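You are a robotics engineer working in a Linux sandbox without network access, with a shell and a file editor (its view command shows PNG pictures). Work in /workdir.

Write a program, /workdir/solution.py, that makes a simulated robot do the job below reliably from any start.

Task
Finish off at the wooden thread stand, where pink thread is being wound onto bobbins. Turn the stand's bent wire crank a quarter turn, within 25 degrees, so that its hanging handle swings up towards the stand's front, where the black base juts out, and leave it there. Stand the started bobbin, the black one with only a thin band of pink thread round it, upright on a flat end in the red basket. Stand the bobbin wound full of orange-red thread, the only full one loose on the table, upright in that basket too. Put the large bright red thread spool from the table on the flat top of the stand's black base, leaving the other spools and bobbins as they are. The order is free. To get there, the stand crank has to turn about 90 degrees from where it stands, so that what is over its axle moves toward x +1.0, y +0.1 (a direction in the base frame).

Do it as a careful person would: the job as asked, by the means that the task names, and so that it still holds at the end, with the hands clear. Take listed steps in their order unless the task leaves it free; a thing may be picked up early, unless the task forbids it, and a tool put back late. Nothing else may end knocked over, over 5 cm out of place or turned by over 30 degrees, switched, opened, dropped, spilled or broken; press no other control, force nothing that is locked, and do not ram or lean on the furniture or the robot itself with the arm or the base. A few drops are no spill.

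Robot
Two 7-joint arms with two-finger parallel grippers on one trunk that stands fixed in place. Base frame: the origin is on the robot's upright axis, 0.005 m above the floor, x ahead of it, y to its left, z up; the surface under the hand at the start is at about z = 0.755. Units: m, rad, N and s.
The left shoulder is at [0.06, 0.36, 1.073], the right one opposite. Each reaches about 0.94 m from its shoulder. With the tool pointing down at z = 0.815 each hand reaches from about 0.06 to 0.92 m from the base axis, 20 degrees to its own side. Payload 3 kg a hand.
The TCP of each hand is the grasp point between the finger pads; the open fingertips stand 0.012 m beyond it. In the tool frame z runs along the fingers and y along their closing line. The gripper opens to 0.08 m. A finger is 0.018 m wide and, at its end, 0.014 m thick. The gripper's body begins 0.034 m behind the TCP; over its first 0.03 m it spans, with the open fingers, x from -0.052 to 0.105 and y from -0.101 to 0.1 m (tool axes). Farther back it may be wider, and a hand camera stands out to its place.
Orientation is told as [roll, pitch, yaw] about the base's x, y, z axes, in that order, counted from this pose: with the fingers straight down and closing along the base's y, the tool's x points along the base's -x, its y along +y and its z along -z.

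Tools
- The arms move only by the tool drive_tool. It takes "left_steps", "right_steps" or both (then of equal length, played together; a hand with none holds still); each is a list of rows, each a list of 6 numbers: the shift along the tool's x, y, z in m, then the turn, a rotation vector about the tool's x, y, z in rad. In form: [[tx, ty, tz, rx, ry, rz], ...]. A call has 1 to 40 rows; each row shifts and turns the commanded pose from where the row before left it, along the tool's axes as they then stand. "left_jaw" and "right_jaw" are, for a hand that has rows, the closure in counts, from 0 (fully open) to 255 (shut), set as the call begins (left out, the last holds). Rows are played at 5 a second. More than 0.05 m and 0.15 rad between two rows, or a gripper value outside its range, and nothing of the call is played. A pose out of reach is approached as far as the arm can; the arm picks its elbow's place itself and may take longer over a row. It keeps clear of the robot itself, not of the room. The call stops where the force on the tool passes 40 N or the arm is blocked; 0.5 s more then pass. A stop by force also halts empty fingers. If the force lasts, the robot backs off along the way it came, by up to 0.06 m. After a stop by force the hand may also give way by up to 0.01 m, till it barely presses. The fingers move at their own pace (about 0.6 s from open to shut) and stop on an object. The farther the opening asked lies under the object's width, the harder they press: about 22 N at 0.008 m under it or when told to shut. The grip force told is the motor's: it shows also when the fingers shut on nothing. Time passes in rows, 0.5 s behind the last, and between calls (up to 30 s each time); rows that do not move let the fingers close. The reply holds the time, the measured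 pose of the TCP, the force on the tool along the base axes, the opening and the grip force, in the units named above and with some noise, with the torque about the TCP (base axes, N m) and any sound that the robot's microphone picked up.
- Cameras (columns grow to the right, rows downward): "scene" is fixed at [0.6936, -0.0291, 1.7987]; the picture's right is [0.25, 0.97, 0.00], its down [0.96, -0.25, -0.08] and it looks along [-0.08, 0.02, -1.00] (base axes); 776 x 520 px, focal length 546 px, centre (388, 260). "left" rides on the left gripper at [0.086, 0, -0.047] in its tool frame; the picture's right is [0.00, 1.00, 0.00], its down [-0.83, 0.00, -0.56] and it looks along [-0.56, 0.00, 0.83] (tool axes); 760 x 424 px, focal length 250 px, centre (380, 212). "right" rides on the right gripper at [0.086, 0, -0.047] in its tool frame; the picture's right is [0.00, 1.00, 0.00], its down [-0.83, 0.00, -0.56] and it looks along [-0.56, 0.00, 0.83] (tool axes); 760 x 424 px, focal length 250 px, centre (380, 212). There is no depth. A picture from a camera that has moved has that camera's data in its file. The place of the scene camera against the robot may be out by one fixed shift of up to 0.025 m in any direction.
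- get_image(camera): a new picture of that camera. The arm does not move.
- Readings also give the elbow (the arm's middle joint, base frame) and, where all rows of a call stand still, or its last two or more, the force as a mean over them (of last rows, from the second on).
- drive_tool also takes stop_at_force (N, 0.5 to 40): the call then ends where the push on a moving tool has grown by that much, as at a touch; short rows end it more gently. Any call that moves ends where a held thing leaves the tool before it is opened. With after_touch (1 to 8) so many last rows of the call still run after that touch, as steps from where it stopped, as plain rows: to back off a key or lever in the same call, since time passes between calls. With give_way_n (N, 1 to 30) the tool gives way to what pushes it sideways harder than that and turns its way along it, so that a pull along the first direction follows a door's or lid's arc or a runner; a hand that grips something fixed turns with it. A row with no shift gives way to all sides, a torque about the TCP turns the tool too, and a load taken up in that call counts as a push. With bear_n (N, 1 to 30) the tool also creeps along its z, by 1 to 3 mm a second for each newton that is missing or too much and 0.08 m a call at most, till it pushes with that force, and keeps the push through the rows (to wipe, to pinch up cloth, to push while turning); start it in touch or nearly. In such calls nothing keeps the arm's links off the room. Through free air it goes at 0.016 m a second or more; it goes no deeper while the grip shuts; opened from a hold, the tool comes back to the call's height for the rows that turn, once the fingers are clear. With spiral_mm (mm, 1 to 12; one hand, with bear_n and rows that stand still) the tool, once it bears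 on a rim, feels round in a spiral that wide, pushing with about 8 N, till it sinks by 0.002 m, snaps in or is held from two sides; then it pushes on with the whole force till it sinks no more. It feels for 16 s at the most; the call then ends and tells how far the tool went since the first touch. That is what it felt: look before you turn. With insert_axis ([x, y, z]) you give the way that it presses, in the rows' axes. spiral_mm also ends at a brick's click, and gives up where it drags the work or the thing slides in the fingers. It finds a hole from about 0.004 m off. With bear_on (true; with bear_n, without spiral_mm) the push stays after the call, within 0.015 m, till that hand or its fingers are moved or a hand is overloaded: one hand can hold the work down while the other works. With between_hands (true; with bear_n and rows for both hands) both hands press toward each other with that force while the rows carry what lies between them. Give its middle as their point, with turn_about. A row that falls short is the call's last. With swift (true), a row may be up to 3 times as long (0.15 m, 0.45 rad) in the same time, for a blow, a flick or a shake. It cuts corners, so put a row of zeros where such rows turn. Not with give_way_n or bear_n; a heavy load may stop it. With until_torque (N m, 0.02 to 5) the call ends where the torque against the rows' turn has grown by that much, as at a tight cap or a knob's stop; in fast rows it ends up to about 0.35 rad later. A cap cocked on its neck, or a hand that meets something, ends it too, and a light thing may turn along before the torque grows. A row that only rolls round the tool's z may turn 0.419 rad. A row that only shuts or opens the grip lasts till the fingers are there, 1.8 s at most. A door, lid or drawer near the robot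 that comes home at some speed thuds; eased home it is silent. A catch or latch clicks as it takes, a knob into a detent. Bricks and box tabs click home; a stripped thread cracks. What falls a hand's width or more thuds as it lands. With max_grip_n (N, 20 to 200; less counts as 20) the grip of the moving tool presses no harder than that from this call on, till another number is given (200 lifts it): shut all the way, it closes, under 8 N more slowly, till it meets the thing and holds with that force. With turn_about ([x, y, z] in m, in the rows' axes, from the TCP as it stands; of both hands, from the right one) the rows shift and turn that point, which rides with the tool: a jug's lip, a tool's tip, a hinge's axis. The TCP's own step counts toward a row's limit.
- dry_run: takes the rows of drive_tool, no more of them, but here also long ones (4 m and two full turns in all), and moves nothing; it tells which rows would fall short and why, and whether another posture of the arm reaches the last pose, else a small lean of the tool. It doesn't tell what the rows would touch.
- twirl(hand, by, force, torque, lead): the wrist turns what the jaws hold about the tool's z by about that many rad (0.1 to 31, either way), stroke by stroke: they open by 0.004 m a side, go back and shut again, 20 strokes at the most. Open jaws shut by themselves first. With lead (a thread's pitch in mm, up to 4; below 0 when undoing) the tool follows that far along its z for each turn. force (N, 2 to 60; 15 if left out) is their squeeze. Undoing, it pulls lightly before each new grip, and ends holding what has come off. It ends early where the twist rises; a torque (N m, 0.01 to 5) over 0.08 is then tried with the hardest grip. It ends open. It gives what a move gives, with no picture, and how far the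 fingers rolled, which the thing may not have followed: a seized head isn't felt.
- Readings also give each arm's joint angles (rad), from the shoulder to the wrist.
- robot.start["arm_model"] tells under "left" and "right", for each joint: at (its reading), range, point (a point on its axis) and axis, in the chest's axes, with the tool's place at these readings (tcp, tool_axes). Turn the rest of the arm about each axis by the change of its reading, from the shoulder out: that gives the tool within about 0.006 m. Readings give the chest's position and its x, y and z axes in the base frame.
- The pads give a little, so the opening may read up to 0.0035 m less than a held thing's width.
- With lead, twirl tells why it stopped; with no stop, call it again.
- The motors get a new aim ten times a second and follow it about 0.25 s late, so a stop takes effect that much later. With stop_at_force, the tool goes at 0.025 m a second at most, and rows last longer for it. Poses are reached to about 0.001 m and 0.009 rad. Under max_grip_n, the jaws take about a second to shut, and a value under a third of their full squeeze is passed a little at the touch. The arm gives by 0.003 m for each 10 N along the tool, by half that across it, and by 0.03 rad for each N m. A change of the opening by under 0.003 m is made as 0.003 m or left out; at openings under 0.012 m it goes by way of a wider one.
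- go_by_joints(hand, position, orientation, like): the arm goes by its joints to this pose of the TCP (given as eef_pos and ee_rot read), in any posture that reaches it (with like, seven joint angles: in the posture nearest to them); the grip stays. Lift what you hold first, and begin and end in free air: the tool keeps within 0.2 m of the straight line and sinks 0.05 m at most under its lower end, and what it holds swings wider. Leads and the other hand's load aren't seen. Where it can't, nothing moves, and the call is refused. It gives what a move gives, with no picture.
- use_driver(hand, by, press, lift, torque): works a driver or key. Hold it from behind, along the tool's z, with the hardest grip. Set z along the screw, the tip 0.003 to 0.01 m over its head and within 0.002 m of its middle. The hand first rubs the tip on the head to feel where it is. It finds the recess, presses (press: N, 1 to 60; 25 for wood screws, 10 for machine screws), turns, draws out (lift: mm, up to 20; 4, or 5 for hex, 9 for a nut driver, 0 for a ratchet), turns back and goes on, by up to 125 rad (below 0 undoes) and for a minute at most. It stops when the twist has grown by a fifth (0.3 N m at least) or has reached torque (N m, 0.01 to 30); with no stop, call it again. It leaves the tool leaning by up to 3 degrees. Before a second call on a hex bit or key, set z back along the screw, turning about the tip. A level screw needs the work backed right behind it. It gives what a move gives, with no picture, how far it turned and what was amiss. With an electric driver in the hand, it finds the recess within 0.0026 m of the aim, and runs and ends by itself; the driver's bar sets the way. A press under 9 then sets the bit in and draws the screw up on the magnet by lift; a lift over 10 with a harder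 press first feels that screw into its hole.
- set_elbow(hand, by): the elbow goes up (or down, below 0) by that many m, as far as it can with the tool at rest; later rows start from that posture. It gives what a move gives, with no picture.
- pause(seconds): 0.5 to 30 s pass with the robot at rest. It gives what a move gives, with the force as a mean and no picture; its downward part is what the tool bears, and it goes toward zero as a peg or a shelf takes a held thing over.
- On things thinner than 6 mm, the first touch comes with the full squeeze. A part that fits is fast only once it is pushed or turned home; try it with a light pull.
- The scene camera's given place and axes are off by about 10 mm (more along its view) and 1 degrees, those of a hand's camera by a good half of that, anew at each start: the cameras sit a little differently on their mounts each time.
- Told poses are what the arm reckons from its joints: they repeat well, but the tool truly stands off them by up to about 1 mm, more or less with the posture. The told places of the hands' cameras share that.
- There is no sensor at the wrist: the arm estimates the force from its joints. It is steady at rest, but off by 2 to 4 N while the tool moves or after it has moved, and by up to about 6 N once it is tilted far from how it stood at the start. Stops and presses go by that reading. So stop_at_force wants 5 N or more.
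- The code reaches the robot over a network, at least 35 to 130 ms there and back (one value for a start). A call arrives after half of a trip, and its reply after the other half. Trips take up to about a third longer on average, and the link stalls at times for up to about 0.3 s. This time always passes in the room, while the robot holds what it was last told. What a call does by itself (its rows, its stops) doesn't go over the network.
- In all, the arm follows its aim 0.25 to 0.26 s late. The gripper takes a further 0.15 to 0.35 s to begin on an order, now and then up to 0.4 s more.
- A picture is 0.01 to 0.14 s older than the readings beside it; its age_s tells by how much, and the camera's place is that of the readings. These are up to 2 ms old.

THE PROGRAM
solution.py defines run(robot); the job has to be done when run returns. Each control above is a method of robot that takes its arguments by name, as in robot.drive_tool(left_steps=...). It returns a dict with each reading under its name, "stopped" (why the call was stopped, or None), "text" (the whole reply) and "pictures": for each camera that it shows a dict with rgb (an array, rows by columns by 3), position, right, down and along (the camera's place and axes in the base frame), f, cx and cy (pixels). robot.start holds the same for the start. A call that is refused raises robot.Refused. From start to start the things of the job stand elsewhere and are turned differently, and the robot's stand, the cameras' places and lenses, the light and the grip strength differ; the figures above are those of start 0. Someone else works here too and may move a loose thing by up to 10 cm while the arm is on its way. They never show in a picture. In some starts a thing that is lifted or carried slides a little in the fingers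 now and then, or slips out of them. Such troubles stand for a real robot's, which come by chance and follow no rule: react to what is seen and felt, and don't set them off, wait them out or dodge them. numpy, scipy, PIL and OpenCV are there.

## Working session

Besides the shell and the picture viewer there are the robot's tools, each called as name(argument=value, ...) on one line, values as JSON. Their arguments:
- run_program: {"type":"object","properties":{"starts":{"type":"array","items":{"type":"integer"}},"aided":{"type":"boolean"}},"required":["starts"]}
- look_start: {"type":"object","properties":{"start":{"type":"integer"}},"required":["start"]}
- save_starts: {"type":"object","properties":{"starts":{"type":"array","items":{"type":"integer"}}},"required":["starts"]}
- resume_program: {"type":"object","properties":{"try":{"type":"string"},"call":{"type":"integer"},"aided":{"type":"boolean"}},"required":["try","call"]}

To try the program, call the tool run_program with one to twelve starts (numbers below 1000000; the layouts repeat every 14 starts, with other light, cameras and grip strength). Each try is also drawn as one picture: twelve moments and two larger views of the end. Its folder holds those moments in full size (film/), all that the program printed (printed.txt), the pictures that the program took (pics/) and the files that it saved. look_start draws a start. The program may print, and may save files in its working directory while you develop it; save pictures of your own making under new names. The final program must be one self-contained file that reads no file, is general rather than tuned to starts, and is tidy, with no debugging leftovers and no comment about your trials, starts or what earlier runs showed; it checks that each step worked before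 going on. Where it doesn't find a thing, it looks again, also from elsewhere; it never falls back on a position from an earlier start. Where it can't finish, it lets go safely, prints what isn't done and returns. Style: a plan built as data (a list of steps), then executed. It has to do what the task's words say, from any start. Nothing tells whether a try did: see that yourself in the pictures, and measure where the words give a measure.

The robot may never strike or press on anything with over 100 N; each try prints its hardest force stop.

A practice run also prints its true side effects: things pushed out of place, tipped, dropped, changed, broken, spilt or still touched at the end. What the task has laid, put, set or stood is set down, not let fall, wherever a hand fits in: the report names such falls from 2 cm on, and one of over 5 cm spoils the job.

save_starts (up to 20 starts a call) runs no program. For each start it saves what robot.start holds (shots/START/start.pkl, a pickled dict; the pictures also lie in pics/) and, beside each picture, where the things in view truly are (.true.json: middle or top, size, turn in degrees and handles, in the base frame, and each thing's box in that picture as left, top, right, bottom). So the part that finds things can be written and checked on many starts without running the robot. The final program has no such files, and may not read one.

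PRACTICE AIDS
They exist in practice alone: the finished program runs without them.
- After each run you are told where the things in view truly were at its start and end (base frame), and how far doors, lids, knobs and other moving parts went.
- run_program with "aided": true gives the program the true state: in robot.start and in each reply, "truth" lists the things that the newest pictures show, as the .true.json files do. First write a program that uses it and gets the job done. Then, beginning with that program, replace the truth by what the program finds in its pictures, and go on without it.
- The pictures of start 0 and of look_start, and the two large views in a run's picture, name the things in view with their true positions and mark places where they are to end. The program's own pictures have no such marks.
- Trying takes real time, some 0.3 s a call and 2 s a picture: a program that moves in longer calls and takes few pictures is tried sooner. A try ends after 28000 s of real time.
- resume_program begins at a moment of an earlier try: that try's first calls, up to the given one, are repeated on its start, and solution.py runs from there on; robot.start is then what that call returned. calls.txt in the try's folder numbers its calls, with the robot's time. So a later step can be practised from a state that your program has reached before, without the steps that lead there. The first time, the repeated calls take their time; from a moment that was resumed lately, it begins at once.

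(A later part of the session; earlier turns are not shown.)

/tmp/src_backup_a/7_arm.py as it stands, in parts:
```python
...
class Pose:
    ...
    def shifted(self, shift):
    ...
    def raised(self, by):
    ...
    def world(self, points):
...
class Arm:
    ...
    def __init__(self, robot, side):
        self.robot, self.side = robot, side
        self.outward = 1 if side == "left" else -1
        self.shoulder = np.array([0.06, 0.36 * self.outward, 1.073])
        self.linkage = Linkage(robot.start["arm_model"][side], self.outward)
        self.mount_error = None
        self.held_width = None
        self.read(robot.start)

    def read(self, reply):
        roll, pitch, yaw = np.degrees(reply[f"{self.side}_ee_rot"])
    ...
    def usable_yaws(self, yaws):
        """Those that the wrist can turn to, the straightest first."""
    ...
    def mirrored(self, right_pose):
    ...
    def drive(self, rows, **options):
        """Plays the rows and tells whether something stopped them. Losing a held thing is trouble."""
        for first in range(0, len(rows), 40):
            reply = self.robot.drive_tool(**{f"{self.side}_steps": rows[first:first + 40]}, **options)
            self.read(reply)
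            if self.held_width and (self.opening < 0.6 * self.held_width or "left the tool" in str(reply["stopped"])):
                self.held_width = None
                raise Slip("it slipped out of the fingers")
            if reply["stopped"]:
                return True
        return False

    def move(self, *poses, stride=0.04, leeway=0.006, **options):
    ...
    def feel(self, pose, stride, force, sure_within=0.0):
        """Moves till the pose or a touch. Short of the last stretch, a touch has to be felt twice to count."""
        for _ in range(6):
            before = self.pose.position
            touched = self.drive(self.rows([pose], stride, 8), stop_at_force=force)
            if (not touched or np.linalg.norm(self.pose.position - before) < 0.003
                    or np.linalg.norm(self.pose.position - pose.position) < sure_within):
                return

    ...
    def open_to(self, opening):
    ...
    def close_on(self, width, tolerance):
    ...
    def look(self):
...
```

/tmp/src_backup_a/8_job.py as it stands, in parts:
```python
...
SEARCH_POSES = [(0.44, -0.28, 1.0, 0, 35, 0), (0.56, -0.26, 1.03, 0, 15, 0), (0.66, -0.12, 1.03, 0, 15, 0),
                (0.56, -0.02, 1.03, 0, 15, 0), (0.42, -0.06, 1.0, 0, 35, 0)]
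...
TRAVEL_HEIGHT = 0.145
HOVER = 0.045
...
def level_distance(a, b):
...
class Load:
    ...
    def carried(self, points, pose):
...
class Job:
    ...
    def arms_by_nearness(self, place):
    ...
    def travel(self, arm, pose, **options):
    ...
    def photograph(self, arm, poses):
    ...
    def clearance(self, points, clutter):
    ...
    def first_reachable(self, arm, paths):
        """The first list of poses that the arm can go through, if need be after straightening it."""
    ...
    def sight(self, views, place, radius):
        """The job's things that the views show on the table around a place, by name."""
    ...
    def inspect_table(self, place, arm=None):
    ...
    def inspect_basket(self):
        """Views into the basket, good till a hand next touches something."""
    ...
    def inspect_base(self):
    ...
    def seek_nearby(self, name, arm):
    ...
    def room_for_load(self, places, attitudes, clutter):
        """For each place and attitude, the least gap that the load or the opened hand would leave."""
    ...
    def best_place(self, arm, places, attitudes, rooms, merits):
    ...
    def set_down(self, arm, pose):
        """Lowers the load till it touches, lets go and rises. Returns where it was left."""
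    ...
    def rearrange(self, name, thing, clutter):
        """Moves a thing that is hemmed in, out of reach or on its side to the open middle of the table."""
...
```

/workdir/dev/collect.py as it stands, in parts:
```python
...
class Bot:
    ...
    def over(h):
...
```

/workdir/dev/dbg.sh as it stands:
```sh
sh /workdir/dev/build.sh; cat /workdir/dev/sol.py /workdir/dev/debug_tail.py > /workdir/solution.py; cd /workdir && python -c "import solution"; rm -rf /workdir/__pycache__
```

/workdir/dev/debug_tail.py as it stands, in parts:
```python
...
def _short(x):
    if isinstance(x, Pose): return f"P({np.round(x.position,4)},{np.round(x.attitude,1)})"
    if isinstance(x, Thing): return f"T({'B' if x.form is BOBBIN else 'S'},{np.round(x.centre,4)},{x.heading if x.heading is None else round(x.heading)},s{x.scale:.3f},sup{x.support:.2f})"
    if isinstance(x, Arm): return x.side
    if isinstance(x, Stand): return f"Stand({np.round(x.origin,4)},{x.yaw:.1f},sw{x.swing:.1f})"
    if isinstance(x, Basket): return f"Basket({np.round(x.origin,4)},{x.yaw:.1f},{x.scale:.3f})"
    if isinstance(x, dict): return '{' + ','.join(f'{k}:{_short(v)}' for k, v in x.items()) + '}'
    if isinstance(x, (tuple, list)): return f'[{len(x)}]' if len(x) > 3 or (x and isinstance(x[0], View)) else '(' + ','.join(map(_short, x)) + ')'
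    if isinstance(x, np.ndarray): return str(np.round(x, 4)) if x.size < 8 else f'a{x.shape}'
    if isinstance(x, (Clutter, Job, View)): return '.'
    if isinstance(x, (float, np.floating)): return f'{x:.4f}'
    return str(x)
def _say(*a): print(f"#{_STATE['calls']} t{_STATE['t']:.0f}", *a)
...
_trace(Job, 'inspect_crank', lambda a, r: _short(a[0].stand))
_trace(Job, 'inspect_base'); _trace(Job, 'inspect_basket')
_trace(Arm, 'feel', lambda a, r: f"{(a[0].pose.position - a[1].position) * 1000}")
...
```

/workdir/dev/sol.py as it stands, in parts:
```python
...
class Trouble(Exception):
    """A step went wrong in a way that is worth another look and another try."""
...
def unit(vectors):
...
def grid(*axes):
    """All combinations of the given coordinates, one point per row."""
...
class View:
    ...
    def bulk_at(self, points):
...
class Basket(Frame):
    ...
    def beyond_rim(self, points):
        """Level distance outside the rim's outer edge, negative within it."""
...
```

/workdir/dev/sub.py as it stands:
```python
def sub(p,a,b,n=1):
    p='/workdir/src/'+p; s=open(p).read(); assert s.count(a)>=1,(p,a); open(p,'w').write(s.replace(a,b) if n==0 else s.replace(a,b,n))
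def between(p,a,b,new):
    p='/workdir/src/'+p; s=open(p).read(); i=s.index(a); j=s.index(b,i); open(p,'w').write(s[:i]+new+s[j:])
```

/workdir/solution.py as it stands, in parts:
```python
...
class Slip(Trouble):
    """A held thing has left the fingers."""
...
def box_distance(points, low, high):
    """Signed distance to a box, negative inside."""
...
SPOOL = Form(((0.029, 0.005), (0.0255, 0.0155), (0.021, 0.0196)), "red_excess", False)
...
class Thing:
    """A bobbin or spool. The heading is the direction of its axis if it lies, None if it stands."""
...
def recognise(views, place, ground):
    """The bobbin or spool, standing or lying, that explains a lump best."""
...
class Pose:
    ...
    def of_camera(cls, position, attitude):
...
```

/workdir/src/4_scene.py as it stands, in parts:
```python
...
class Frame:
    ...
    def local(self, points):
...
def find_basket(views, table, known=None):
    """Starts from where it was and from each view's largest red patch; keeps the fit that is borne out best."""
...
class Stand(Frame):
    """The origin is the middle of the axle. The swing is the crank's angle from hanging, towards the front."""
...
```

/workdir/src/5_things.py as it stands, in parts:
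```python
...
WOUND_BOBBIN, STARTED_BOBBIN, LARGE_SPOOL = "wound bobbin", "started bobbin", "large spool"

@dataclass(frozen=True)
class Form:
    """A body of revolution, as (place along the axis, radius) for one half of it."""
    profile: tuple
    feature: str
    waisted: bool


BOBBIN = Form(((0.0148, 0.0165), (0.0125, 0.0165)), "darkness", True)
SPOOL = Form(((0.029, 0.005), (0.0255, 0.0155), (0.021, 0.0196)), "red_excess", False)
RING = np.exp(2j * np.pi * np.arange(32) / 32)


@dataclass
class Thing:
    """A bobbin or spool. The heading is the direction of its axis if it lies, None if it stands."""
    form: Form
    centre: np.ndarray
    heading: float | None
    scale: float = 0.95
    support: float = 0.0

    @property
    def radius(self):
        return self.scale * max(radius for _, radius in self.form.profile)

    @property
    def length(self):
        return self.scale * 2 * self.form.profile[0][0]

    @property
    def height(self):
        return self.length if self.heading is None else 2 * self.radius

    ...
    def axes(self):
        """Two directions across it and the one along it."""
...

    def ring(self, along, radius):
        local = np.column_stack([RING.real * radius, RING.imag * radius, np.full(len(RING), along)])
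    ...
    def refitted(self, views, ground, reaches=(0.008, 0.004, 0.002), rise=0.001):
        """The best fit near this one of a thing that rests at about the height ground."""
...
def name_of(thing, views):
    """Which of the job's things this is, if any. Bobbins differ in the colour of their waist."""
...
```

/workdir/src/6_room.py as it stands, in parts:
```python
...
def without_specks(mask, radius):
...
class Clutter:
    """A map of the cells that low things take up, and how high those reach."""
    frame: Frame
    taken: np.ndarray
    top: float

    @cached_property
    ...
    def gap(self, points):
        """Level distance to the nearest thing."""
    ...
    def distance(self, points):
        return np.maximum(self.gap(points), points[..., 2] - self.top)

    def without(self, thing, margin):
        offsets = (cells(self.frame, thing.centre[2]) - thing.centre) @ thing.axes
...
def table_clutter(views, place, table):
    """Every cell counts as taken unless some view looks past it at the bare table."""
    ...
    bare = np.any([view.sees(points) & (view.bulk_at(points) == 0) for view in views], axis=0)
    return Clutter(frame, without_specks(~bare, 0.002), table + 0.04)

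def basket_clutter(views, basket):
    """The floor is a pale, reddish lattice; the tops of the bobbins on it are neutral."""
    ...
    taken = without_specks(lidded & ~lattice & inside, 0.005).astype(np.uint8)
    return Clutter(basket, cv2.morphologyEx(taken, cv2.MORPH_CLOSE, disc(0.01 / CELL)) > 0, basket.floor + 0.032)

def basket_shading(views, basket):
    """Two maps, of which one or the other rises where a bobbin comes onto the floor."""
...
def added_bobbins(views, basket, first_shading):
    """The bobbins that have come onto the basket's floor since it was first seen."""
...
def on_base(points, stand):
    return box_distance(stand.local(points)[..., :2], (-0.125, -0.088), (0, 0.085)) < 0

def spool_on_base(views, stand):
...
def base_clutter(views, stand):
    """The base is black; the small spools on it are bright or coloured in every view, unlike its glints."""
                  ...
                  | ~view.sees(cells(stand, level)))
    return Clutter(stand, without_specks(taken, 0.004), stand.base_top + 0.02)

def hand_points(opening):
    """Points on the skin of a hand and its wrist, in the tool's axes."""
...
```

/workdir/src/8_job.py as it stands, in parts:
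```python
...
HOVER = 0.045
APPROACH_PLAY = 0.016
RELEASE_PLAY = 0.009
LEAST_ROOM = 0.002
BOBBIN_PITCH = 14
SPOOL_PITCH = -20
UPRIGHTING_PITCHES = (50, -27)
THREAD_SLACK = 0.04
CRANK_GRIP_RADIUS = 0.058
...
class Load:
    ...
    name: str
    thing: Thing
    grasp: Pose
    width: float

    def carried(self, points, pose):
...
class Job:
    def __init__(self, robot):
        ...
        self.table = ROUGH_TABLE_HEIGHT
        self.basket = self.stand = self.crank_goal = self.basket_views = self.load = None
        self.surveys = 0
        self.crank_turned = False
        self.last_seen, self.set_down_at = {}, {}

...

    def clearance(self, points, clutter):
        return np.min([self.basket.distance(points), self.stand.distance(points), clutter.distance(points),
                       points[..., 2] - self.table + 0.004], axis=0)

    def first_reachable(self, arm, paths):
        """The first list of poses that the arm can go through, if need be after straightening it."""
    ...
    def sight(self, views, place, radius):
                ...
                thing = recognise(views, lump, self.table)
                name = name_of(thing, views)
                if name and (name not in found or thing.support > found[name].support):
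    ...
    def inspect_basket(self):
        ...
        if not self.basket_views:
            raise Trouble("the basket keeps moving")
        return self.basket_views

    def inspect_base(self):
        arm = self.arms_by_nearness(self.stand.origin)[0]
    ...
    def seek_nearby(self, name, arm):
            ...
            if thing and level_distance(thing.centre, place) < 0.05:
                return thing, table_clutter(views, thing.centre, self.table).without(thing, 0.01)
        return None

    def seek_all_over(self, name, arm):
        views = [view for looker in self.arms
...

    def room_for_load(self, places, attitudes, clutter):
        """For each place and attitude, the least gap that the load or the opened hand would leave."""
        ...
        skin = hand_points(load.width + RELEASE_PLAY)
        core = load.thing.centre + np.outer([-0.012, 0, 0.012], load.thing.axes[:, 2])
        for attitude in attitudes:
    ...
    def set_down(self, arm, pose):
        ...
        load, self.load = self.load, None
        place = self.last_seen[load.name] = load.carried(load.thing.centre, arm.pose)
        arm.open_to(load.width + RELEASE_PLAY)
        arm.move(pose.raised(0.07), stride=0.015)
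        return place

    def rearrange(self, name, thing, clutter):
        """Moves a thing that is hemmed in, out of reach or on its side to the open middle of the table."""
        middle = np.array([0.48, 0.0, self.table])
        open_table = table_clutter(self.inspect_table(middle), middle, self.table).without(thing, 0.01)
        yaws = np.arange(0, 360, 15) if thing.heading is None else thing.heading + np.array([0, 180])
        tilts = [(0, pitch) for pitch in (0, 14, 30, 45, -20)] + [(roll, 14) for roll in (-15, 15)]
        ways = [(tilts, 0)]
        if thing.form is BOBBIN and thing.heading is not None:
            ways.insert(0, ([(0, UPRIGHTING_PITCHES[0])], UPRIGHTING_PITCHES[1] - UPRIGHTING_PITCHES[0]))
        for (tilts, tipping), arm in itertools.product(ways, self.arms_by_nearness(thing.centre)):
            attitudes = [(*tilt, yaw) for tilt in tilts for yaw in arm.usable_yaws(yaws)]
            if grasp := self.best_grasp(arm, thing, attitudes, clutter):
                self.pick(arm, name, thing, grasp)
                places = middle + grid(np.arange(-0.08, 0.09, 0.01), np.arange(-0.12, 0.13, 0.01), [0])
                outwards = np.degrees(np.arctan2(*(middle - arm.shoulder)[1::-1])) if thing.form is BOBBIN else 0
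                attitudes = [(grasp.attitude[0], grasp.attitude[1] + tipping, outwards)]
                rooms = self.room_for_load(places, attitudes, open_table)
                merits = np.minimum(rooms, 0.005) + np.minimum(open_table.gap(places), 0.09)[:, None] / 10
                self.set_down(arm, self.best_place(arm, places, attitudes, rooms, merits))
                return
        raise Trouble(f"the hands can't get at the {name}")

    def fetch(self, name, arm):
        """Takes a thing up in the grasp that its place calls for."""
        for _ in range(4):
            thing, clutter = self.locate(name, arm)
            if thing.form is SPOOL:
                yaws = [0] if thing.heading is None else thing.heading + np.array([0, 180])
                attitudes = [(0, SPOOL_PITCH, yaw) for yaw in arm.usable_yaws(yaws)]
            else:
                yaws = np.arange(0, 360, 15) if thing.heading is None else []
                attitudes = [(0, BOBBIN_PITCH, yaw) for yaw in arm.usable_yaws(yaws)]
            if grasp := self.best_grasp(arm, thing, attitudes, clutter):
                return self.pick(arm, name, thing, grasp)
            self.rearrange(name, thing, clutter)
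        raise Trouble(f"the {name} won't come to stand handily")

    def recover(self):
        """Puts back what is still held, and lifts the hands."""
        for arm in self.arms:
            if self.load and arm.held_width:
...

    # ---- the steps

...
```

```bash
cd /workdir/dev && python - <<'E'
from sub import *
# clutter with ground
sub('6_room.py','''    """A map of the cells that low things take up, and how high those reach."""
    frame: Frame
    taken: np.ndarray
    top: float
''','''    """A map of the cells that low things take up, with the heights of the ground and of those things."""
    frame: Frame
    taken: np.ndarray
    ground: float
    height: float
''')
sub('6_room.py','''        return np.maximum(self.gap(points), points[..., 2] - self.top)
''','''        above = points[..., 2] - self.ground
        return np.minimum(np.maximum(self.gap(points), above - self.height), above + 0.004)
''')
sub('6_room.py','without_specks(~bare, 0.002), table + 0.04)','without_specks(~bare, 0.002), table, 0.04)')
sub('6_room.py','> 0, basket.floor + 0.032)','> 0, basket.floor, 0.032)')
sub('6_room.py','without_specks(taken, 0.004), stand.base_top + 0.02)','without_specks(taken, 0.004), stand.base_top, 0.02)')
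sub('6_room.py','def without(self, thing, margin):','def without(self, thing, margin=0.01):')
sub('8_job.py','.without(thing, 0.01)','.without(thing)',0)
between('8_job.py','    def clearance(self','    def first_reachable','''    def clearance(self, points, clutter):
        return np.min([solid.distance(points) for solid in (self.basket, self.stand, clutter)], axis=0)

''')
between('8_job.py','APPROACH_PLAY =','THREAD_SLACK','''RELEASE_PLAY = 0.009
LEAST_ROOM = 0.002
BOBBIN_PITCH = 14
SPOOL_PITCH = -20
''')
sub('8_job.py','''@dataclass
class Load:''','''@dataclass(frozen=True)
class Hold:
    """A way to take a thing: the hand's (roll, pitch) to choose from, and its yaws from a lying thing's axis."""
    tilts: tuple
    turns: tuple = (0, 180)
    lift: float = 0.0
    play: float = 0.016
    least_room: float = LEAST_ROOM
    tipping: float = 0.0


ANY_TILT = tuple(itertools.product((0, -8, 8, -16, 16, -24, 24), (14, 0, 30, 45, -20)))
FOR_BASKET = Hold(((0, BOBBIN_PITCH),))
FOR_BASE = Hold(((0, SPOOL_PITCH),))
UPRIGHTING = Hold(((0, 50),), turns=(0,), tipping=-77)
TILTED = Hold(ANY_TILT)
BY_FINGERTIPS = Hold(ANY_TILT, lift=0.006, play=0.009, least_room=-0.004)
BY_THE_ENDS = Hold(ANY_TILT, turns=(90, 270), lift=0.015, play=0.006, least_room=-0.004)


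@dataclass
class Load:''')
sub('8_job.py','''        self.basket = self.stand = self.crank_goal = self.basket_views = self.load = None
''','''        self.basket = self.stand = self.crank_goal = self.basket_views = self.first_shading = self.load = None
''')
sub('8_job.py','self.last_seen, self.set_down_at = {}, {}','self.last_seen, self.feet, self.set_down_at = {}, {}, {}')
sub('8_job.py','name = name_of(thing, views)','name = name_of(thing, [view for view in views if view.bulk_at(thing.centre[None])[0] < 0.03])')
sub('8_job.py','''            raise Trouble("the basket keeps moving")
''','''            raise Trouble("the basket keeps moving")
        if self.first_shading is None:
            self.first_shading = basket_shading(self.basket_views, self.basket)
''')
between('8_job.py','    def seek_all_over','    def room_for_load','''    def seek_at_goal(self, name, _):
        """Looks in the basket or on the base, for a thing that has fallen there or has fallen over."""
        if name == LARGE_SPOOL:
            _, views = self.inspect_base()
            thing = spool_on_base(views, self.stand)
            return thing and (thing, base_clutter(views, self.stand).without(thing))
        views = self.inspect_basket()
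        other = self.set_down_at.get(WOUND_BOBBIN if name == STARTED_BOBBIN else STARTED_BOBBIN)
        for thing in added_bobbins(views, self.basket, self.first_shading):
            if name_of(thing, views) in (name, None) and (
                    other is None or level_distance(self.basket.world(other), thing.centre) > 0.015):
                return thing, basket_clutter(views, self.basket).without(thing, 0.006)
        return None

    def seek_all_over(self, name, arm):
        views = [view for looker in self.arms
                 for view in self.photograph(looker, [looker.mirrored(pose) for pose in SEARCH_POSES])]
        self.sight(views, np.array([0.55, 0.0]), 0.45)
        return self.seek_nearby(name, arm)

    def locate(self, name, arm):
        """The thing as it is now, and what stands around it. If it has toppled, it heads away from its foot."""
        for seek in (self.seek_nearby, self.seek_at_goal, self.seek_all_over):
            if found := seek(name, arm):
                thing, clutter = found
                if thing.heading is not None and (self.feet.get(name, thing.centre) - thing.centre) @ thing.axis > 0:
                    thing.heading += 180
                return thing, clutter
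        raise Trouble(f"the {name} is nowhere in sight")

    # ---- taking up and setting down

    def best_grasp(self, arm, thing, holds, clutter):
        """The hold and pose within reach that leave the most room; low and straight ones are preferred."""
        ranked = []
        for hold in holds:
            skin = hand_points(2 * thing.radius + hold.play)
            rise = hold.lift + (thing.height - 0.005 if thing.heading is None else thing.radius + 0.002)
            yaws = np.add(thing.heading, hold.turns) if thing.heading is not None else np.arange(0, 360, 15)
            for (roll, pitch), yaw in itertools.product(hold.tilts, arm.usable_yaws(yaws)):
                pose = Pose(np.array([*thing.centre[:2], thing.ground + rise]), (roll, pitch, yaw))
                room = self.clearance(pose.world(skin), clutter).min()
                awkwardness = (5 * abs(roll) + 2 * abs(pitch - hold.tilts[0][1]) + abs(yaw)) * 1e-5 + hold.lift / 5
                if room > hold.least_room:
                    ranked.append((min(room, 0.012) - awkwardness, hold, pose))
        ranked.sort(key=lambda option: -option[0])
        path = self.first_reachable(arm, [[pose] for _, _, pose in ranked[:120]])
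        return path and next((hold, pose) for _, hold, pose in ranked if pose is path[0])

    def pick(self, arm, name, thing, hold, grasp):
        arm.open_to(2 * thing.radius + hold.play)
        self.travel(arm, grasp.raised(HOVER))
        if self.basket.beyond_rim(thing.centre) > -0.02:
            seen = thing.refitted([arm.look()], thing.ground, rise=0.0003)
            turn = 0 if thing.heading is None else seen.heading - thing.heading
            if seen.support < 0.7 or level_distance(seen.centre, thing.centre) > 0.006 or abs(turn) > 10:
                raise Trouble(f"the {name} is no longer where it was")
            thing, grasp = seen, grasp.shifted((seen.centre - thing.centre) * [1, 1, 0])
        self.basket_views = None
        self.set_down_at.pop(name, None)
        arm.feel(grasp, 0.005, 8)
        if np.linalg.norm(arm.pose.position - grasp.position) > 0.0035:
            raise Trouble(f"something bars the way to the {name}")
        arm.close_on(2 * thing.radius - 0.001, 0.006)
        self.load = Load(name, thing, arm, grasp, arm.opening)
        arm.move(grasp.raised(HOVER), stride=0.02)

''')
sub('8_job.py','''    thing: Thing
    grasp: Pose
''','''    thing: Thing
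    arm: Arm
    grasp: Pose
''')
sub('8_job.py','load.thing.axes[:, 2]','load.thing.axis')
sub('5_things.py','''    def ring(self''','''    @property
    def axis(self):
        return self.axes[:, 2]

    def ring(self''')
sub('8_job.py','''        place = self.last_seen[load.name] = load.carried(load.thing.centre, arm.pose)
''','''        place = self.last_seen[load.name] = load.carried(load.thing.centre, arm.pose)
        self.feet[load.name] = load.carried(load.thing.centre - load.thing.length * load.thing.axis, arm.pose)
''')
between('8_job.py','    def rearrange','    # ---- the steps','''    def rearrange(self, name, thing, clutter):
        """Moves a thing that is hemmed in, out of reach or on its side to the open middle of the table."""
        middle = np.array([0.48, 0.0, self.table])
        open_table = table_clutter(self.inspect_table(middle), middle, self.table).without(thing)
        choices = [[TILTED, BY_FINGERTIPS]]
        if thing.form is BOBBIN and thing.heading is not None:
            choices = [[UPRIGHTING], [TILTED, BY_FINGERTIPS, BY_THE_ENDS]]
        for holds, arm in itertools.product(choices, self.arms_by_nearness(thing.centre)):
            if found := self.best_grasp(arm, thing, holds, clutter):
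                hold, grasp = found
                self.pick(arm, name, thing, hold, grasp)
                places = middle + grid(np.arange(-0.04, 0.07, 0.01), np.arange(-0.16, 0.17, 0.01), [0])
                outwards = np.degrees(np.arctan2(*(middle - arm.shoulder)[1::-1])) if thing.form is BOBBIN else 0
                attitudes = [(grasp.attitude[0], grasp.attitude[1] + hold.tipping, outwards)]
                rooms = self.room_for_load(places, attitudes, open_table)
                merits = np.minimum(rooms, 0.005) + np.minimum(open_table.gap(places), 0.12)[:, None] / 10
                self.set_down(arm, self.best_place(arm, places, attitudes, rooms, merits))
                return
        raise Trouble(f"the hands can't get at the {name}")

    def fetch(self, name, hold, inspect_goal):
        """Looks at the goal, then takes the thing up in the hold that the goal calls for. Returns the arm and views."""
        for _ in range(4):
            arm, views = inspect_goal()
            thing, clutter = self.locate(name, arm)
            toppled = thing.form is BOBBIN and thing.heading is not None
            if not toppled and (found := self.best_grasp(arm, thing, [hold], clutter)):
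                self.pick(arm, name, thing, *found)
                return arm, views
            self.rearrange(name, thing, clutter)
        raise Trouble(f"the {name} won't come to stand handily")

    def recover(self):
        """Puts back what is still held or notes where it fell, and lifts the hands."""
        load = self.load
        if load and load.arm.held_width:
            with contextlib.suppress(Slip):
                self.set_down(load.arm, load.grasp)
        if self.load:
            place = self.last_seen[load.name] = load.carried(load.thing.centre, load.arm.pose)
            self.feet[load.name] = place - 0.03 * load.arm.last_way
            self.load = None
        for arm in self.arms:
            self.rise(arm)

''')
sub('7_arm.py','''        self.held_width = None
        self.read(robot.start)
''','''        self.held_width = None
        self.last_way = np.zeros(3)
        self.read(robot.start)
''')
sub('7_arm.py','''            self.read(reply)
            if self.held''','''            before = self.pose.position
            self.read(reply)
            self.last_way = unit(self.pose.position - before)
            if self.held''')
E
sed -n '/def inspect_basket/,/def inspect_crank/p;/# ---- the steps/,$p' ../src/8_job.py
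```

```text
    def inspect_basket(self):
        """Views into the basket, good till a hand next touches something."""
        for _ in range(0 if self.basket_views else 3):
            known = self.basket
            views = self.photograph(self.arms_by_nearness(known.origin)[0],
                                    [Pose.of_camera(known.world(offset), (0, BOBBIN_PITCH, known.yaw))
                                     for offset in ((-0.15, 0.05, 0.27), (-0.15, -0.05, 0.27), (-0.12, 0, 0.22))])
            self.basket = find_basket(views, self.table, known)
            if level_distance(self.basket.origin, known.origin) < 0.02:
                self.basket_views = views
                break
        if not self.basket_views:
            raise Trouble("the basket keeps moving")
        if self.first_shading is None:
            self.first_shading = basket_shading(self.basket_views, self.basket)
        return self.basket_views

    def inspect_base(self):
        arm = self.arms_by_nearness(self.stand.origin)[0]
        return arm, self.photograph(arm, [
            Pose.of_camera(self.stand.world(offset), (0, -15, self.stand.yaw - 10 * arm.outward))
            for offset in ((-0.24, 0.06 * arm.outward, 0.10), (-0.23, -0.02 * arm.outward, 0.05))])

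    def inspect_crank(self):
    # ---- the steps

    def spot_in_basket(self, arm, views):
        """The roomiest spot, chosen so that one as good remains if the other bobbin is still to come."""
        places = self.basket.world(grid(np.arange(-0.104, 0.06, 0.002), np.arange(-0.03, 0.031, 0.003), [0.004]))
        attitudes = [(0, BOBBIN_PITCH, self.basket.yaw + turn) for turn in np.arange(-42, 43, 7)]
        rooms = self.room_for_load(places, attitudes, basket_clutter(views, self.basket))
        merits = rooms.copy()
        if not {WOUND_BOBBIN, STARTED_BOBBIN} & set(self.set_down_at):
            depths = self.basket.local(places)[:, 0]
            gaps = level_distance(places[:, None], places) - 2 * self.load.thing.radius - 0.002
            second = np.where(depths < depths[:, None], np.minimum(gaps, rooms.max(axis=1)), -1).max(axis=1)
            merits = np.minimum(rooms, second[:, None]) + rooms / 10
        return self.best_place(arm, places, attitudes, rooms, merits)

    def draw_slack(self, arm, pose):
        """Draws off more thread than the bobbin needs at the pose, so that the crank can't tug at it."""
        length = np.linalg.norm(pose.position - self.stand.origin) + THREAD_SLACK
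        y, z = self.stand.local(pose.position)[1], TRAVEL_HEIGHT - Stand.AXLE_HEIGHT
        self.travel(arm, Pose(self.stand.world([-np.sqrt(length ** 2 - y ** 2 - z ** 2), y, z]), pose.attitude),
                    stride=0.03)

    def stand_in_basket(self, name):
        arm = self.arms_by_nearness(self.basket.origin)[0]
        views = self.inspect_basket()
        self.fetch(name, arm)
        for _ in range(3):
            pose = self.spot_in_basket(arm, views)
            if name == STARTED_BOBBIN:
                self.draw_slack(arm, pose)
            self.travel(arm, self.route(arm, pose)[1], stride=0.03)
            basket, support = self.basket.refitted([arm.look()], (0.006, 0.003), firmness=50)
            if support > 0.6 and level_distance(basket.origin, self.basket.origin) < 0.003:
                self.set_down_at[name] = self.basket.local(self.set_down(arm, pose))
                return
            self.basket_views = None
            views = self.inspect_basket()
        raise Trouble("the basket won't stay put")

    def stands_in_basket(self, name):
        if name not in self.set_down_at:
            return False
        views = self.inspect_basket()
        place = self.basket.world(self.set_down_at[name])
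        thing = recognise(views, place, self.basket.floor)
        return thing.form is BOBBIN and thing.heading is None and thing.support > 0.7

    def put_on_base(self, name):
        arm, views = self.inspect_base()
        self.fetch(name, arm)
        places = self.stand.world(grid(np.arange(-0.098, -0.05, 0.002), np.arange(-0.05, 0.051, 0.002),
                                       [Stand.BASE_TOP]))
        attitudes = [(0, SPOOL_PITCH, self.stand.yaw + turn) for turn in np.arange(-15, 16, 5)]
        rooms = self.room_for_load(places, attitudes, base_clutter(views, self.stand))
        merits = rooms + 0.1 * self.stand.local(places)[:, :1]
        self.set_down_at[name] = self.set_down(arm, self.best_place(arm, places, attitudes, rooms, merits))

    def lies_on_base(self, name):
        if name not in self.set_down_at:
            return False
        _, views = self.inspect_base()
        thing = Thing(SPOOL, self.set_down_at[name], self.stand.yaw).refitted(views, self.stand.base_top,
                                                                              (0.02, 0.008, 0.004, 0.002))
        x, y, _ = self.stand.local(thing.centre)
        return thing.support > 0.7 and x > -0.115 and abs(y) < 0.07

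    def turn_crank(self):
        arm = self.inspect_crank()
        swings = np.linspace(self.stand.swing, self.crank_goal + 2, 19)
        arcs = [[Pose(self.stand.on_crank(CRANK_GRIP_RADIUS, swing=swing),
                      (0, np.interp(swing, (12, 102), (steepest, -27)), self.stand.yaw)) for swing in swings]
                for steepest in (-57, -62, -52, -67)]
        path = self.first_reachable(arm, [[arc[0].backed(0.09), *arc] for arc in arcs])
        if path is None:
            raise Trouble("the crank is out of reach")
        approach, *arc = path
        arm.open_to(CRANK_OPENING)
        self.travel(arm, approach)
        self.basket_views = None
        try:
            arm.feel(arc[0], 0.005, 10)
            if np.linalg.norm(arm.pose.position - arc[0].position) > 0.004:
                raise Trouble("something bars the way to the crank")
            arm.close_on(WIRE_THICKNESS, 0.0025)
            self.crank_turned = True
            arm.move(*arc[1:])
        finally:
            arm.open_to(CRANK_OPENING)
            arm.move(arm.pose.backed(0.07), stride=0.015)

    def crank_is_up(self):
        if not self.crank_turned:
            return False
        self.inspect_crank()
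        return abs(self.stand.swing - self.crank_goal) < 12


@dataclass(frozen=True)
class Step:
    aim: str
    action: callable
    check: callable
    arguments: tuple = ()


SURVEY = Step("find the basket and the stand", Job.survey, Job.is_surveyed)
PLAN = [
    Step("stand the wound bobbin in the basket", Job.stand_in_basket, Job.stands_in_basket, (WOUND_BOBBIN,)),
    Step("stand the started bobbin in the basket", Job.stand_in_basket, Job.stands_in_basket, (STARTED_BOBBIN,)),
    Step("put the large spool on the stand's base", Job.put_on_base, Job.lies_on_base, (LARGE_SPOOL,)),
    Step("turn the crank a quarter turn", Job.turn_crank, Job.crank_is_up),
]


def carry_out(job, step, attempts):
    """Acts till the step's check holds, and tells whether it does."""
    for attempts_left in range(attempts, -1, -1):
        try:
            if step.check(job, *step.arguments):
                return True
            if attempts_left:
                step.action(job, *step.arguments)
        except (Trouble, job.robot.Refused) as trouble:
            print(f"While trying to {step.aim}: {trouble}.")
            with contextlib.suppress(Trouble, job.robot.Refused):
                job.recover()
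    return False


def run(robot):
    job = Job(robot)
    undone = PLAN
    if carry_out(job, SURVEY, attempts=3):
        for step in PLAN:
            carry_out(job, step, attempts=5)
        undone = [step for step in PLAN if not carry_out(job, step, attempts=2)]
    for arm in job.arms:
        with contextlib.suppress(Trouble, robot.Refused):
            job.rest(arm)
    for step in undone:
        print(f"Not done: {step.aim}.")
```

```bash
cd /workdir/dev && python - <<'E'
from sub import *
between('8_job.py','    def inspect_basket','    def inspect_base','''    def inspect_basket(self):
        """The arm that serves the basket and its views into it, good till a hand next touches something."""
        for _ in range(4):
            known, arm = self.basket, self.arms_by_nearness(self.basket.origin)[0]
            if self.basket_views:
                return arm, self.basket_views
            views = self.photograph(arm, [Pose.of_camera(known.world(offset), (0, BOBBIN_PITCH, known.yaw))
                                          for offset in ((-0.15, 0.05, 0.27), (-0.15, -0.05, 0.27), (-0.12, 0, 0.22))])
            self.basket = find_basket(views, self.table, known)
            if level_distance(self.basket.origin, known.origin) < 0.02:
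                self.basket_views = views
                if self.first_shading is None:
                    self.first_shading = basket_shading(views, self.basket)
        raise Trouble("the basket keeps moving")

''')
sub('8_job.py','''        views = self.inspect_basket()
        other =''','''        _, views = self.inspect_basket()
        other =''')
sub('8_job.py','basket_clutter(views, self.basket))\n        merits','basket_clutter(views, self.basket).without(self.load.thing))\n        merits')
sub('8_job.py','''        arm = self.arms_by_nearness(self.basket.origin)[0]
        views = self.inspect_basket()
        self.fetch(name, arm)
''','''        arm, views = self.fetch(name, FOR_BASKET, self.inspect_basket)
''')
sub('8_job.py','''            self.basket_views = None
            views = self.inspect_basket()
''','''            self.basket_views = None
            _, views = self.inspect_basket()
''')
sub('8_job.py','''        views = self.inspect_basket()
        place = self.basket.world(self.set_down_at[name])
        thing = recognise(views, place, self.basket.floor)
        return thing.form is BOBBIN and thing.heading is None and thing.support > 0.7
''','''        _, views = self.inspect_basket()
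        thing = recognise(views, self.basket.world(self.set_down_at[name]), self.basket.floor, [BOBBIN])
        return thing.heading is None and thing.support > 0.7
''')
sub('8_job.py','''        arm, views = self.inspect_base()
        self.fetch(name, arm)
''','''        arm, views = self.fetch(name, FOR_BASE, self.inspect_base)
''')
sub('8_job.py','base_clutter(views, self.stand))\n        merits','base_clutter(views, self.stand).without(self.load.thing))\n        merits')
between('8_job.py','''        _, views = self.inspect_base()
        thing = Thing(SPOOL''','    def turn_crank','''        spool = spool_on_base(self.inspect_base()[1], self.stand)
        return spool is not None and box_distance(self.stand.local(spool.centre)[:2], *Stand.FLAT_TOP) < -0.008

''')
sub('4_scene.py','''    ELBOW = ''','''    FLAT_TOP = ((-0.125, -0.088), (0.0, 0.085))
    ELBOW = ''')
sub('6_room.py','(-0.125, -0.088), (0, 0.085)) < 0','*Stand.FLAT_TOP) < 0')
sub('8_job.py','attempts=5','attempts=8'); sub('8_job.py','attempts=2','attempts=3')
E
cat >> debug_tail.py <<'E'
E
cat > exp_drop.py <<'E'

# ---- experiment: drop each thing once at a random place
def _make_drop(seed, spec):
    rng = np.random.default_rng(seed); todo = dict(spec); _set_down = Job.set_down
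    def set_down(self, arm, pose):
        name = self.load.name
        where = todo.get(name)
        final = (self.basket.beyond_rim(pose.position) < 0) if name != LARGE_SPOOL else self.stand.local(pose.position)[0] > -0.13
        if where and final:
            todo.pop(name)
            if where == 'basket': p = self.basket.world([rng.uniform(-0.105, -0.055), rng.uniform(-0.07, 0.07), 0])
            elif where == 'base': p = self.stand.world([rng.uniform(-0.1, -0.085), rng.uniform(-0.045, -0.03), 0])
            else: p = np.array([rng.uniform(0.45, 0.6), rng.uniform(-0.1, 0.1), 0])
            p[2] = self.table + TRAVEL_HEIGHT
            att = (rng.uniform(-15, 15), rng.uniform(40, 60), pose.attitude[2] + rng.uniform(-30, 30)) if name != LARGE_SPOOL else pose.attitude
            self.travel(arm, Pose(p, att), leeway=0.05); _say('INJECT', name, where, p, att)
            arm.open_to(0.06); arm.last_way = np.zeros(3); raise Slip('injected')
        return _set_down(self, arm, pose)
    Job.set_down = set_down
_make_drop(int(_time.time()), {WOUND_BOBBIN: 'basket', STARTED_BOBBIN: 'basket', LARGE_SPOOL: 'base'})
E
sed -i "s/_trace(Job, 'inspect_base'); _trace(Job, 'inspect_basket')/_trace(Job, 'seek_at_goal'); _trace(globals(), 'spool_on_base'); _trace(globals(), 'added_bobbins')/" debug_tail.py
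python - <<'E'
p='/workdir/dev/debug_tail.py'; s=open(p).read()
s=s.replace("    if isinstance(x, Arm): return x.side\n","    if isinstance(x, Arm): return x.side\n    if isinstance(x, Hold): return [k for k, v in globals().items() if v is x][0]\n")
s=s.replace("len(x) > 3 or","len(x) > 4 or")
open(p,'w').write(s)
E
sh dbg.sh && cat exp_drop.py >> ../solution.py
```

```text
(no output)
```

run_program(starts=[2,3], aided=true)

```text
start 2: the program ran to its end; ended at 679 s after 409 calls; force stops 0; side effects: started bobbin tipped; wound bobbin tipped; started bobbin was dropped, not set down; large thread spool was let fall 5 cm into its place; picture: runs/015_start2/film.png
truly, at the start (base frame, m): stand crank middle [0.854, -0.011, 0.965], turned to 0.0 degrees (shut 0.0, open 360.0); started bobbin middle [0.458, 0.058, 0.779], turned -36.0 degrees; red basket top [0.716, -0.183, 0.768], turned -94.0 degrees; wound bobbin middle [0.444, -0.031, 0.779], turned -57.0 degrees; large thread spool middle [0.443, 0.158, 0.784], turned -90.0 degrees; thread stand base top [0.778, 0.062, 0.843], turned -90.0 degrees; filament tape roll middle [0.547, -0.465, 0.825], turned 119.0 degrees; empty bobbin middle [0.654, 0.217, 0.779], turned -29.0 degrees; open carton middle [0.643, -0.422, 0.811], turned -95.0 degrees; empty bobbin middle [0.613, 0.259, 0.779], turned -52.0 degrees; empty bobbin middle [0.647, 0.251, 0.779], turned -51.0 degrees; wound bobbin middle [0.723, -0.262, 0.783], turned -12.0 degrees; right lid clip middle [0.592, 0.4, 0.859], turned to 0.0 degrees (shut 0.0, open 95.0); gold line spool middle [0.714, -0.449, 0.814], turned -90.0 degrees; red basket middle [0.716, -0.183, 0.807], turned -94.0 degrees; empty bobbin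 middle [0.636, 0.286, 0.779], turned -76.0 degrees
truly, at the end (base frame, m): stand crank middle [0.844, -0.012, 0.983], turned to -89.6 degrees (shut 0.0, open 360.0); started bobbin middle [0.609, -0.093, 0.785], turned -8.0 degrees; red basket top [0.716, -0.183, 0.768], turned -94.0 degrees; wound bobbin middle [0.659, -0.18, 0.783], turned 39.0 degrees; large thread spool middle [0.759, 0.028, 0.863], turned 106.0 degrees; thread stand base top [0.779, 0.06, 0.843], turned -89.0 degrees; yellow lure middle [0.775, 0.432, 0.908], turned -131.0 degrees; clear box middle [0.591, 0.467, 0.817], turned -90.0 degrees; purple lid middle [0.59, 0.463, 0.769], turned -88.0 degrees; long silver lure middle [0.615, 0.43, 0.777], turned 81.0 degrees; red-headed lure middle [0.889, -0.318, 0.922], turned 5.0 degrees
truly, parts that move: stand crank turns from 0 (shut) to 360 (open) degrees: 0 at the start, -89.6 to 0 on the way, -89.6 at the end; right lid clip turns from 0 (shut) to 95 (open) degrees: 0 at the start, 0 to 0 on the way, 0 at the end; supply spool turns from 0 (shut) to 360 (open) degrees: 0 at the start, 0 to 0 on the way, -0 at the end; front lid clip turns from 0 (shut) to 95 (open) degrees: 0 at the start, 0 to 0 on the way, 0 at the end; back lid clip turns from 0 (shut) to 95 (open) degrees: 0 at the start, 0 to 0 on the way, 0 at the end; tall reel box lid turns from 0 (shut) to 120 (open) degrees: -0 at the start, -0 to -0 on the way, -0 at the end; left lid clip turns from 0 (shut) to 95 (open) degrees: 0 at the start, 0 to 0 on the way, 0 at the end; squat reel box lid turns from 0 (shut) to 120 (open) degrees: -0 at the start, -0 to -0 on the way, -0 at the end
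While trying to stand the wound bobbin in the basket: injected.
While trying to stand the started bobbin in the basket: injected.
While trying to stand the started bobbin in the basket: the hands can't get at the started bobbin.
While trying to stand the started bobbin in the basket: the hands can't get at the started bobbin.
While trying to stand the started bobbin in the basket: the hands can't get at the started bobbin.
While trying to stand the started bobbin in the basket: the hands can't get at the started bobbin.
While trying to stand the started bobbin in the basket: the hands can't get at the started bobbin.
While trying to stand the started bobbin in the basket: the hands can't get

start 3: the program ran to its end; ended at 2515 s after 1595 calls; force stops 0; side effects: none; picture: runs/015_start3/film.png
truly, at the start (base frame, m): stand crank middle [0.924, -0.081, 0.952], turned to 0.0 degrees (shut 0.0, open 360.0); started bobbin middle [0.53, -0.014, 0.766], turned -129.0 degrees; red basket top [0.769, -0.237, 0.755], turned -100.0 degrees; wound bobbin middle [0.446, -0.053, 0.766], turned 19.0 degrees; large thread spool middle [0.533, 0.131, 0.772], turned -96.0 degrees; thread stand base top [0.856, 0.0, 0.83], turned -96.0 degrees; right lid clip middle [0.707, 0.356, 0.846], turned to 0.0 degrees (shut 0.0, open 95.0); empty bobbin middle [0.713, 0.213, 0.766], turned -58.0 degrees; empty bobbin middle [0.738, 0.238, 0.766], turned -82.0 degrees; empty bobbin middle [0.746, 0.202, 0.766], turned -57.0 degrees; empty bobbin middle [0.749, 0.167, 0.766], turned -35.0 degrees; empty bobbin middle [0.733, 0.272, 0.766], turned -45.0 degrees; clip lid middle [0.713, 0.422, 0.855], turned -96.0 degrees; empty bobbin middle [0.774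, 0.228, 0.766], turned -36.0 degrees; empty bobbin middle [0.767, 0.262, 0.766], turned -71.0 degrees; front lid clip middle [0.619, 0.431, 0.846], turned to 0.0 degrees (shut 0.0, open 95.0)
truly, at the end (base frame, m): stand crank middle [0.914, -0.083, 0.97], turned to -90.4 degrees (shut 0.0, open 360.0); started bobbin middle [0.7, -0.218, 0.77], turned -164.0 degrees; red basket top [0.769, -0.236, 0.755], turned -100.0 degrees; wound bobbin middle [0.722, -0.25, 0.77], turned 55.0 degrees; large thread spool middle [0.44, -0.161, 0.772], turned -90.0 degrees; thread stand base top [0.857, -0.003, 0.83], turned -95.0 degrees; front lid clip middle [0.619, 0.431, 0.846], turned to 0.0 degrees (shut 0.0, open 95.0); clip lid middle [0.713, 0.422, 0.855], turned -96.0 degrees; left lid clip middle [0.72, 0.488, 0.846], turned to 0.0 degrees (shut 0.0, open 95.0); right lid clip middle [0.707, 0.356, 0.846], turned to 0.0 degrees (shut 0.0, open 95.0)
truly, parts that move: stand crank turns from 0 (shut) to 360 (open) degrees: 0 at the start, -90.5 to 0.1 on the way, -90.4 at the end; right lid clip turns from 0 (shut) to 95 (open) degrees: 0 at the start, 0 to 0 on the way, 0 at the end; front lid clip turns from 0 (shut) to 95 (open) degrees: 0 at the start, 0 to 0 on the way, 0 at the end; left lid clip turns from 0 (shut) to 95 (open) degrees: 0 at the start, 0 to 0 on the way, 0 at the end; back lid clip turns from 0 (shut) to 95 (open) degrees: 0 at the start, 0 to 0 on the way, 0 at the end; supply spool turns from 0 (shut) to 360 (open) degrees: 0 at the start, 0 to 561 on the way, 561 at the end
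While trying to stand the wound bobbin in the basket: injected.
While trying to stand the started bobbin in the basket: injected.
While trying to put the large spool on the stand's base: injected.
While trying to put the large spool on the stand's base: the large spool won't come to stand handily.
While trying to put the large spool on the stand's base: the large spool won't come to stand handily.
While trying to put the large spool on the stand's base: the large spool won't come to stand handily.
While trying to put the large spool on the stand's base: the large spool won't come to stand handily.
While trying to put the large spool on the stand's base: the large spool won't come to stand ha
```

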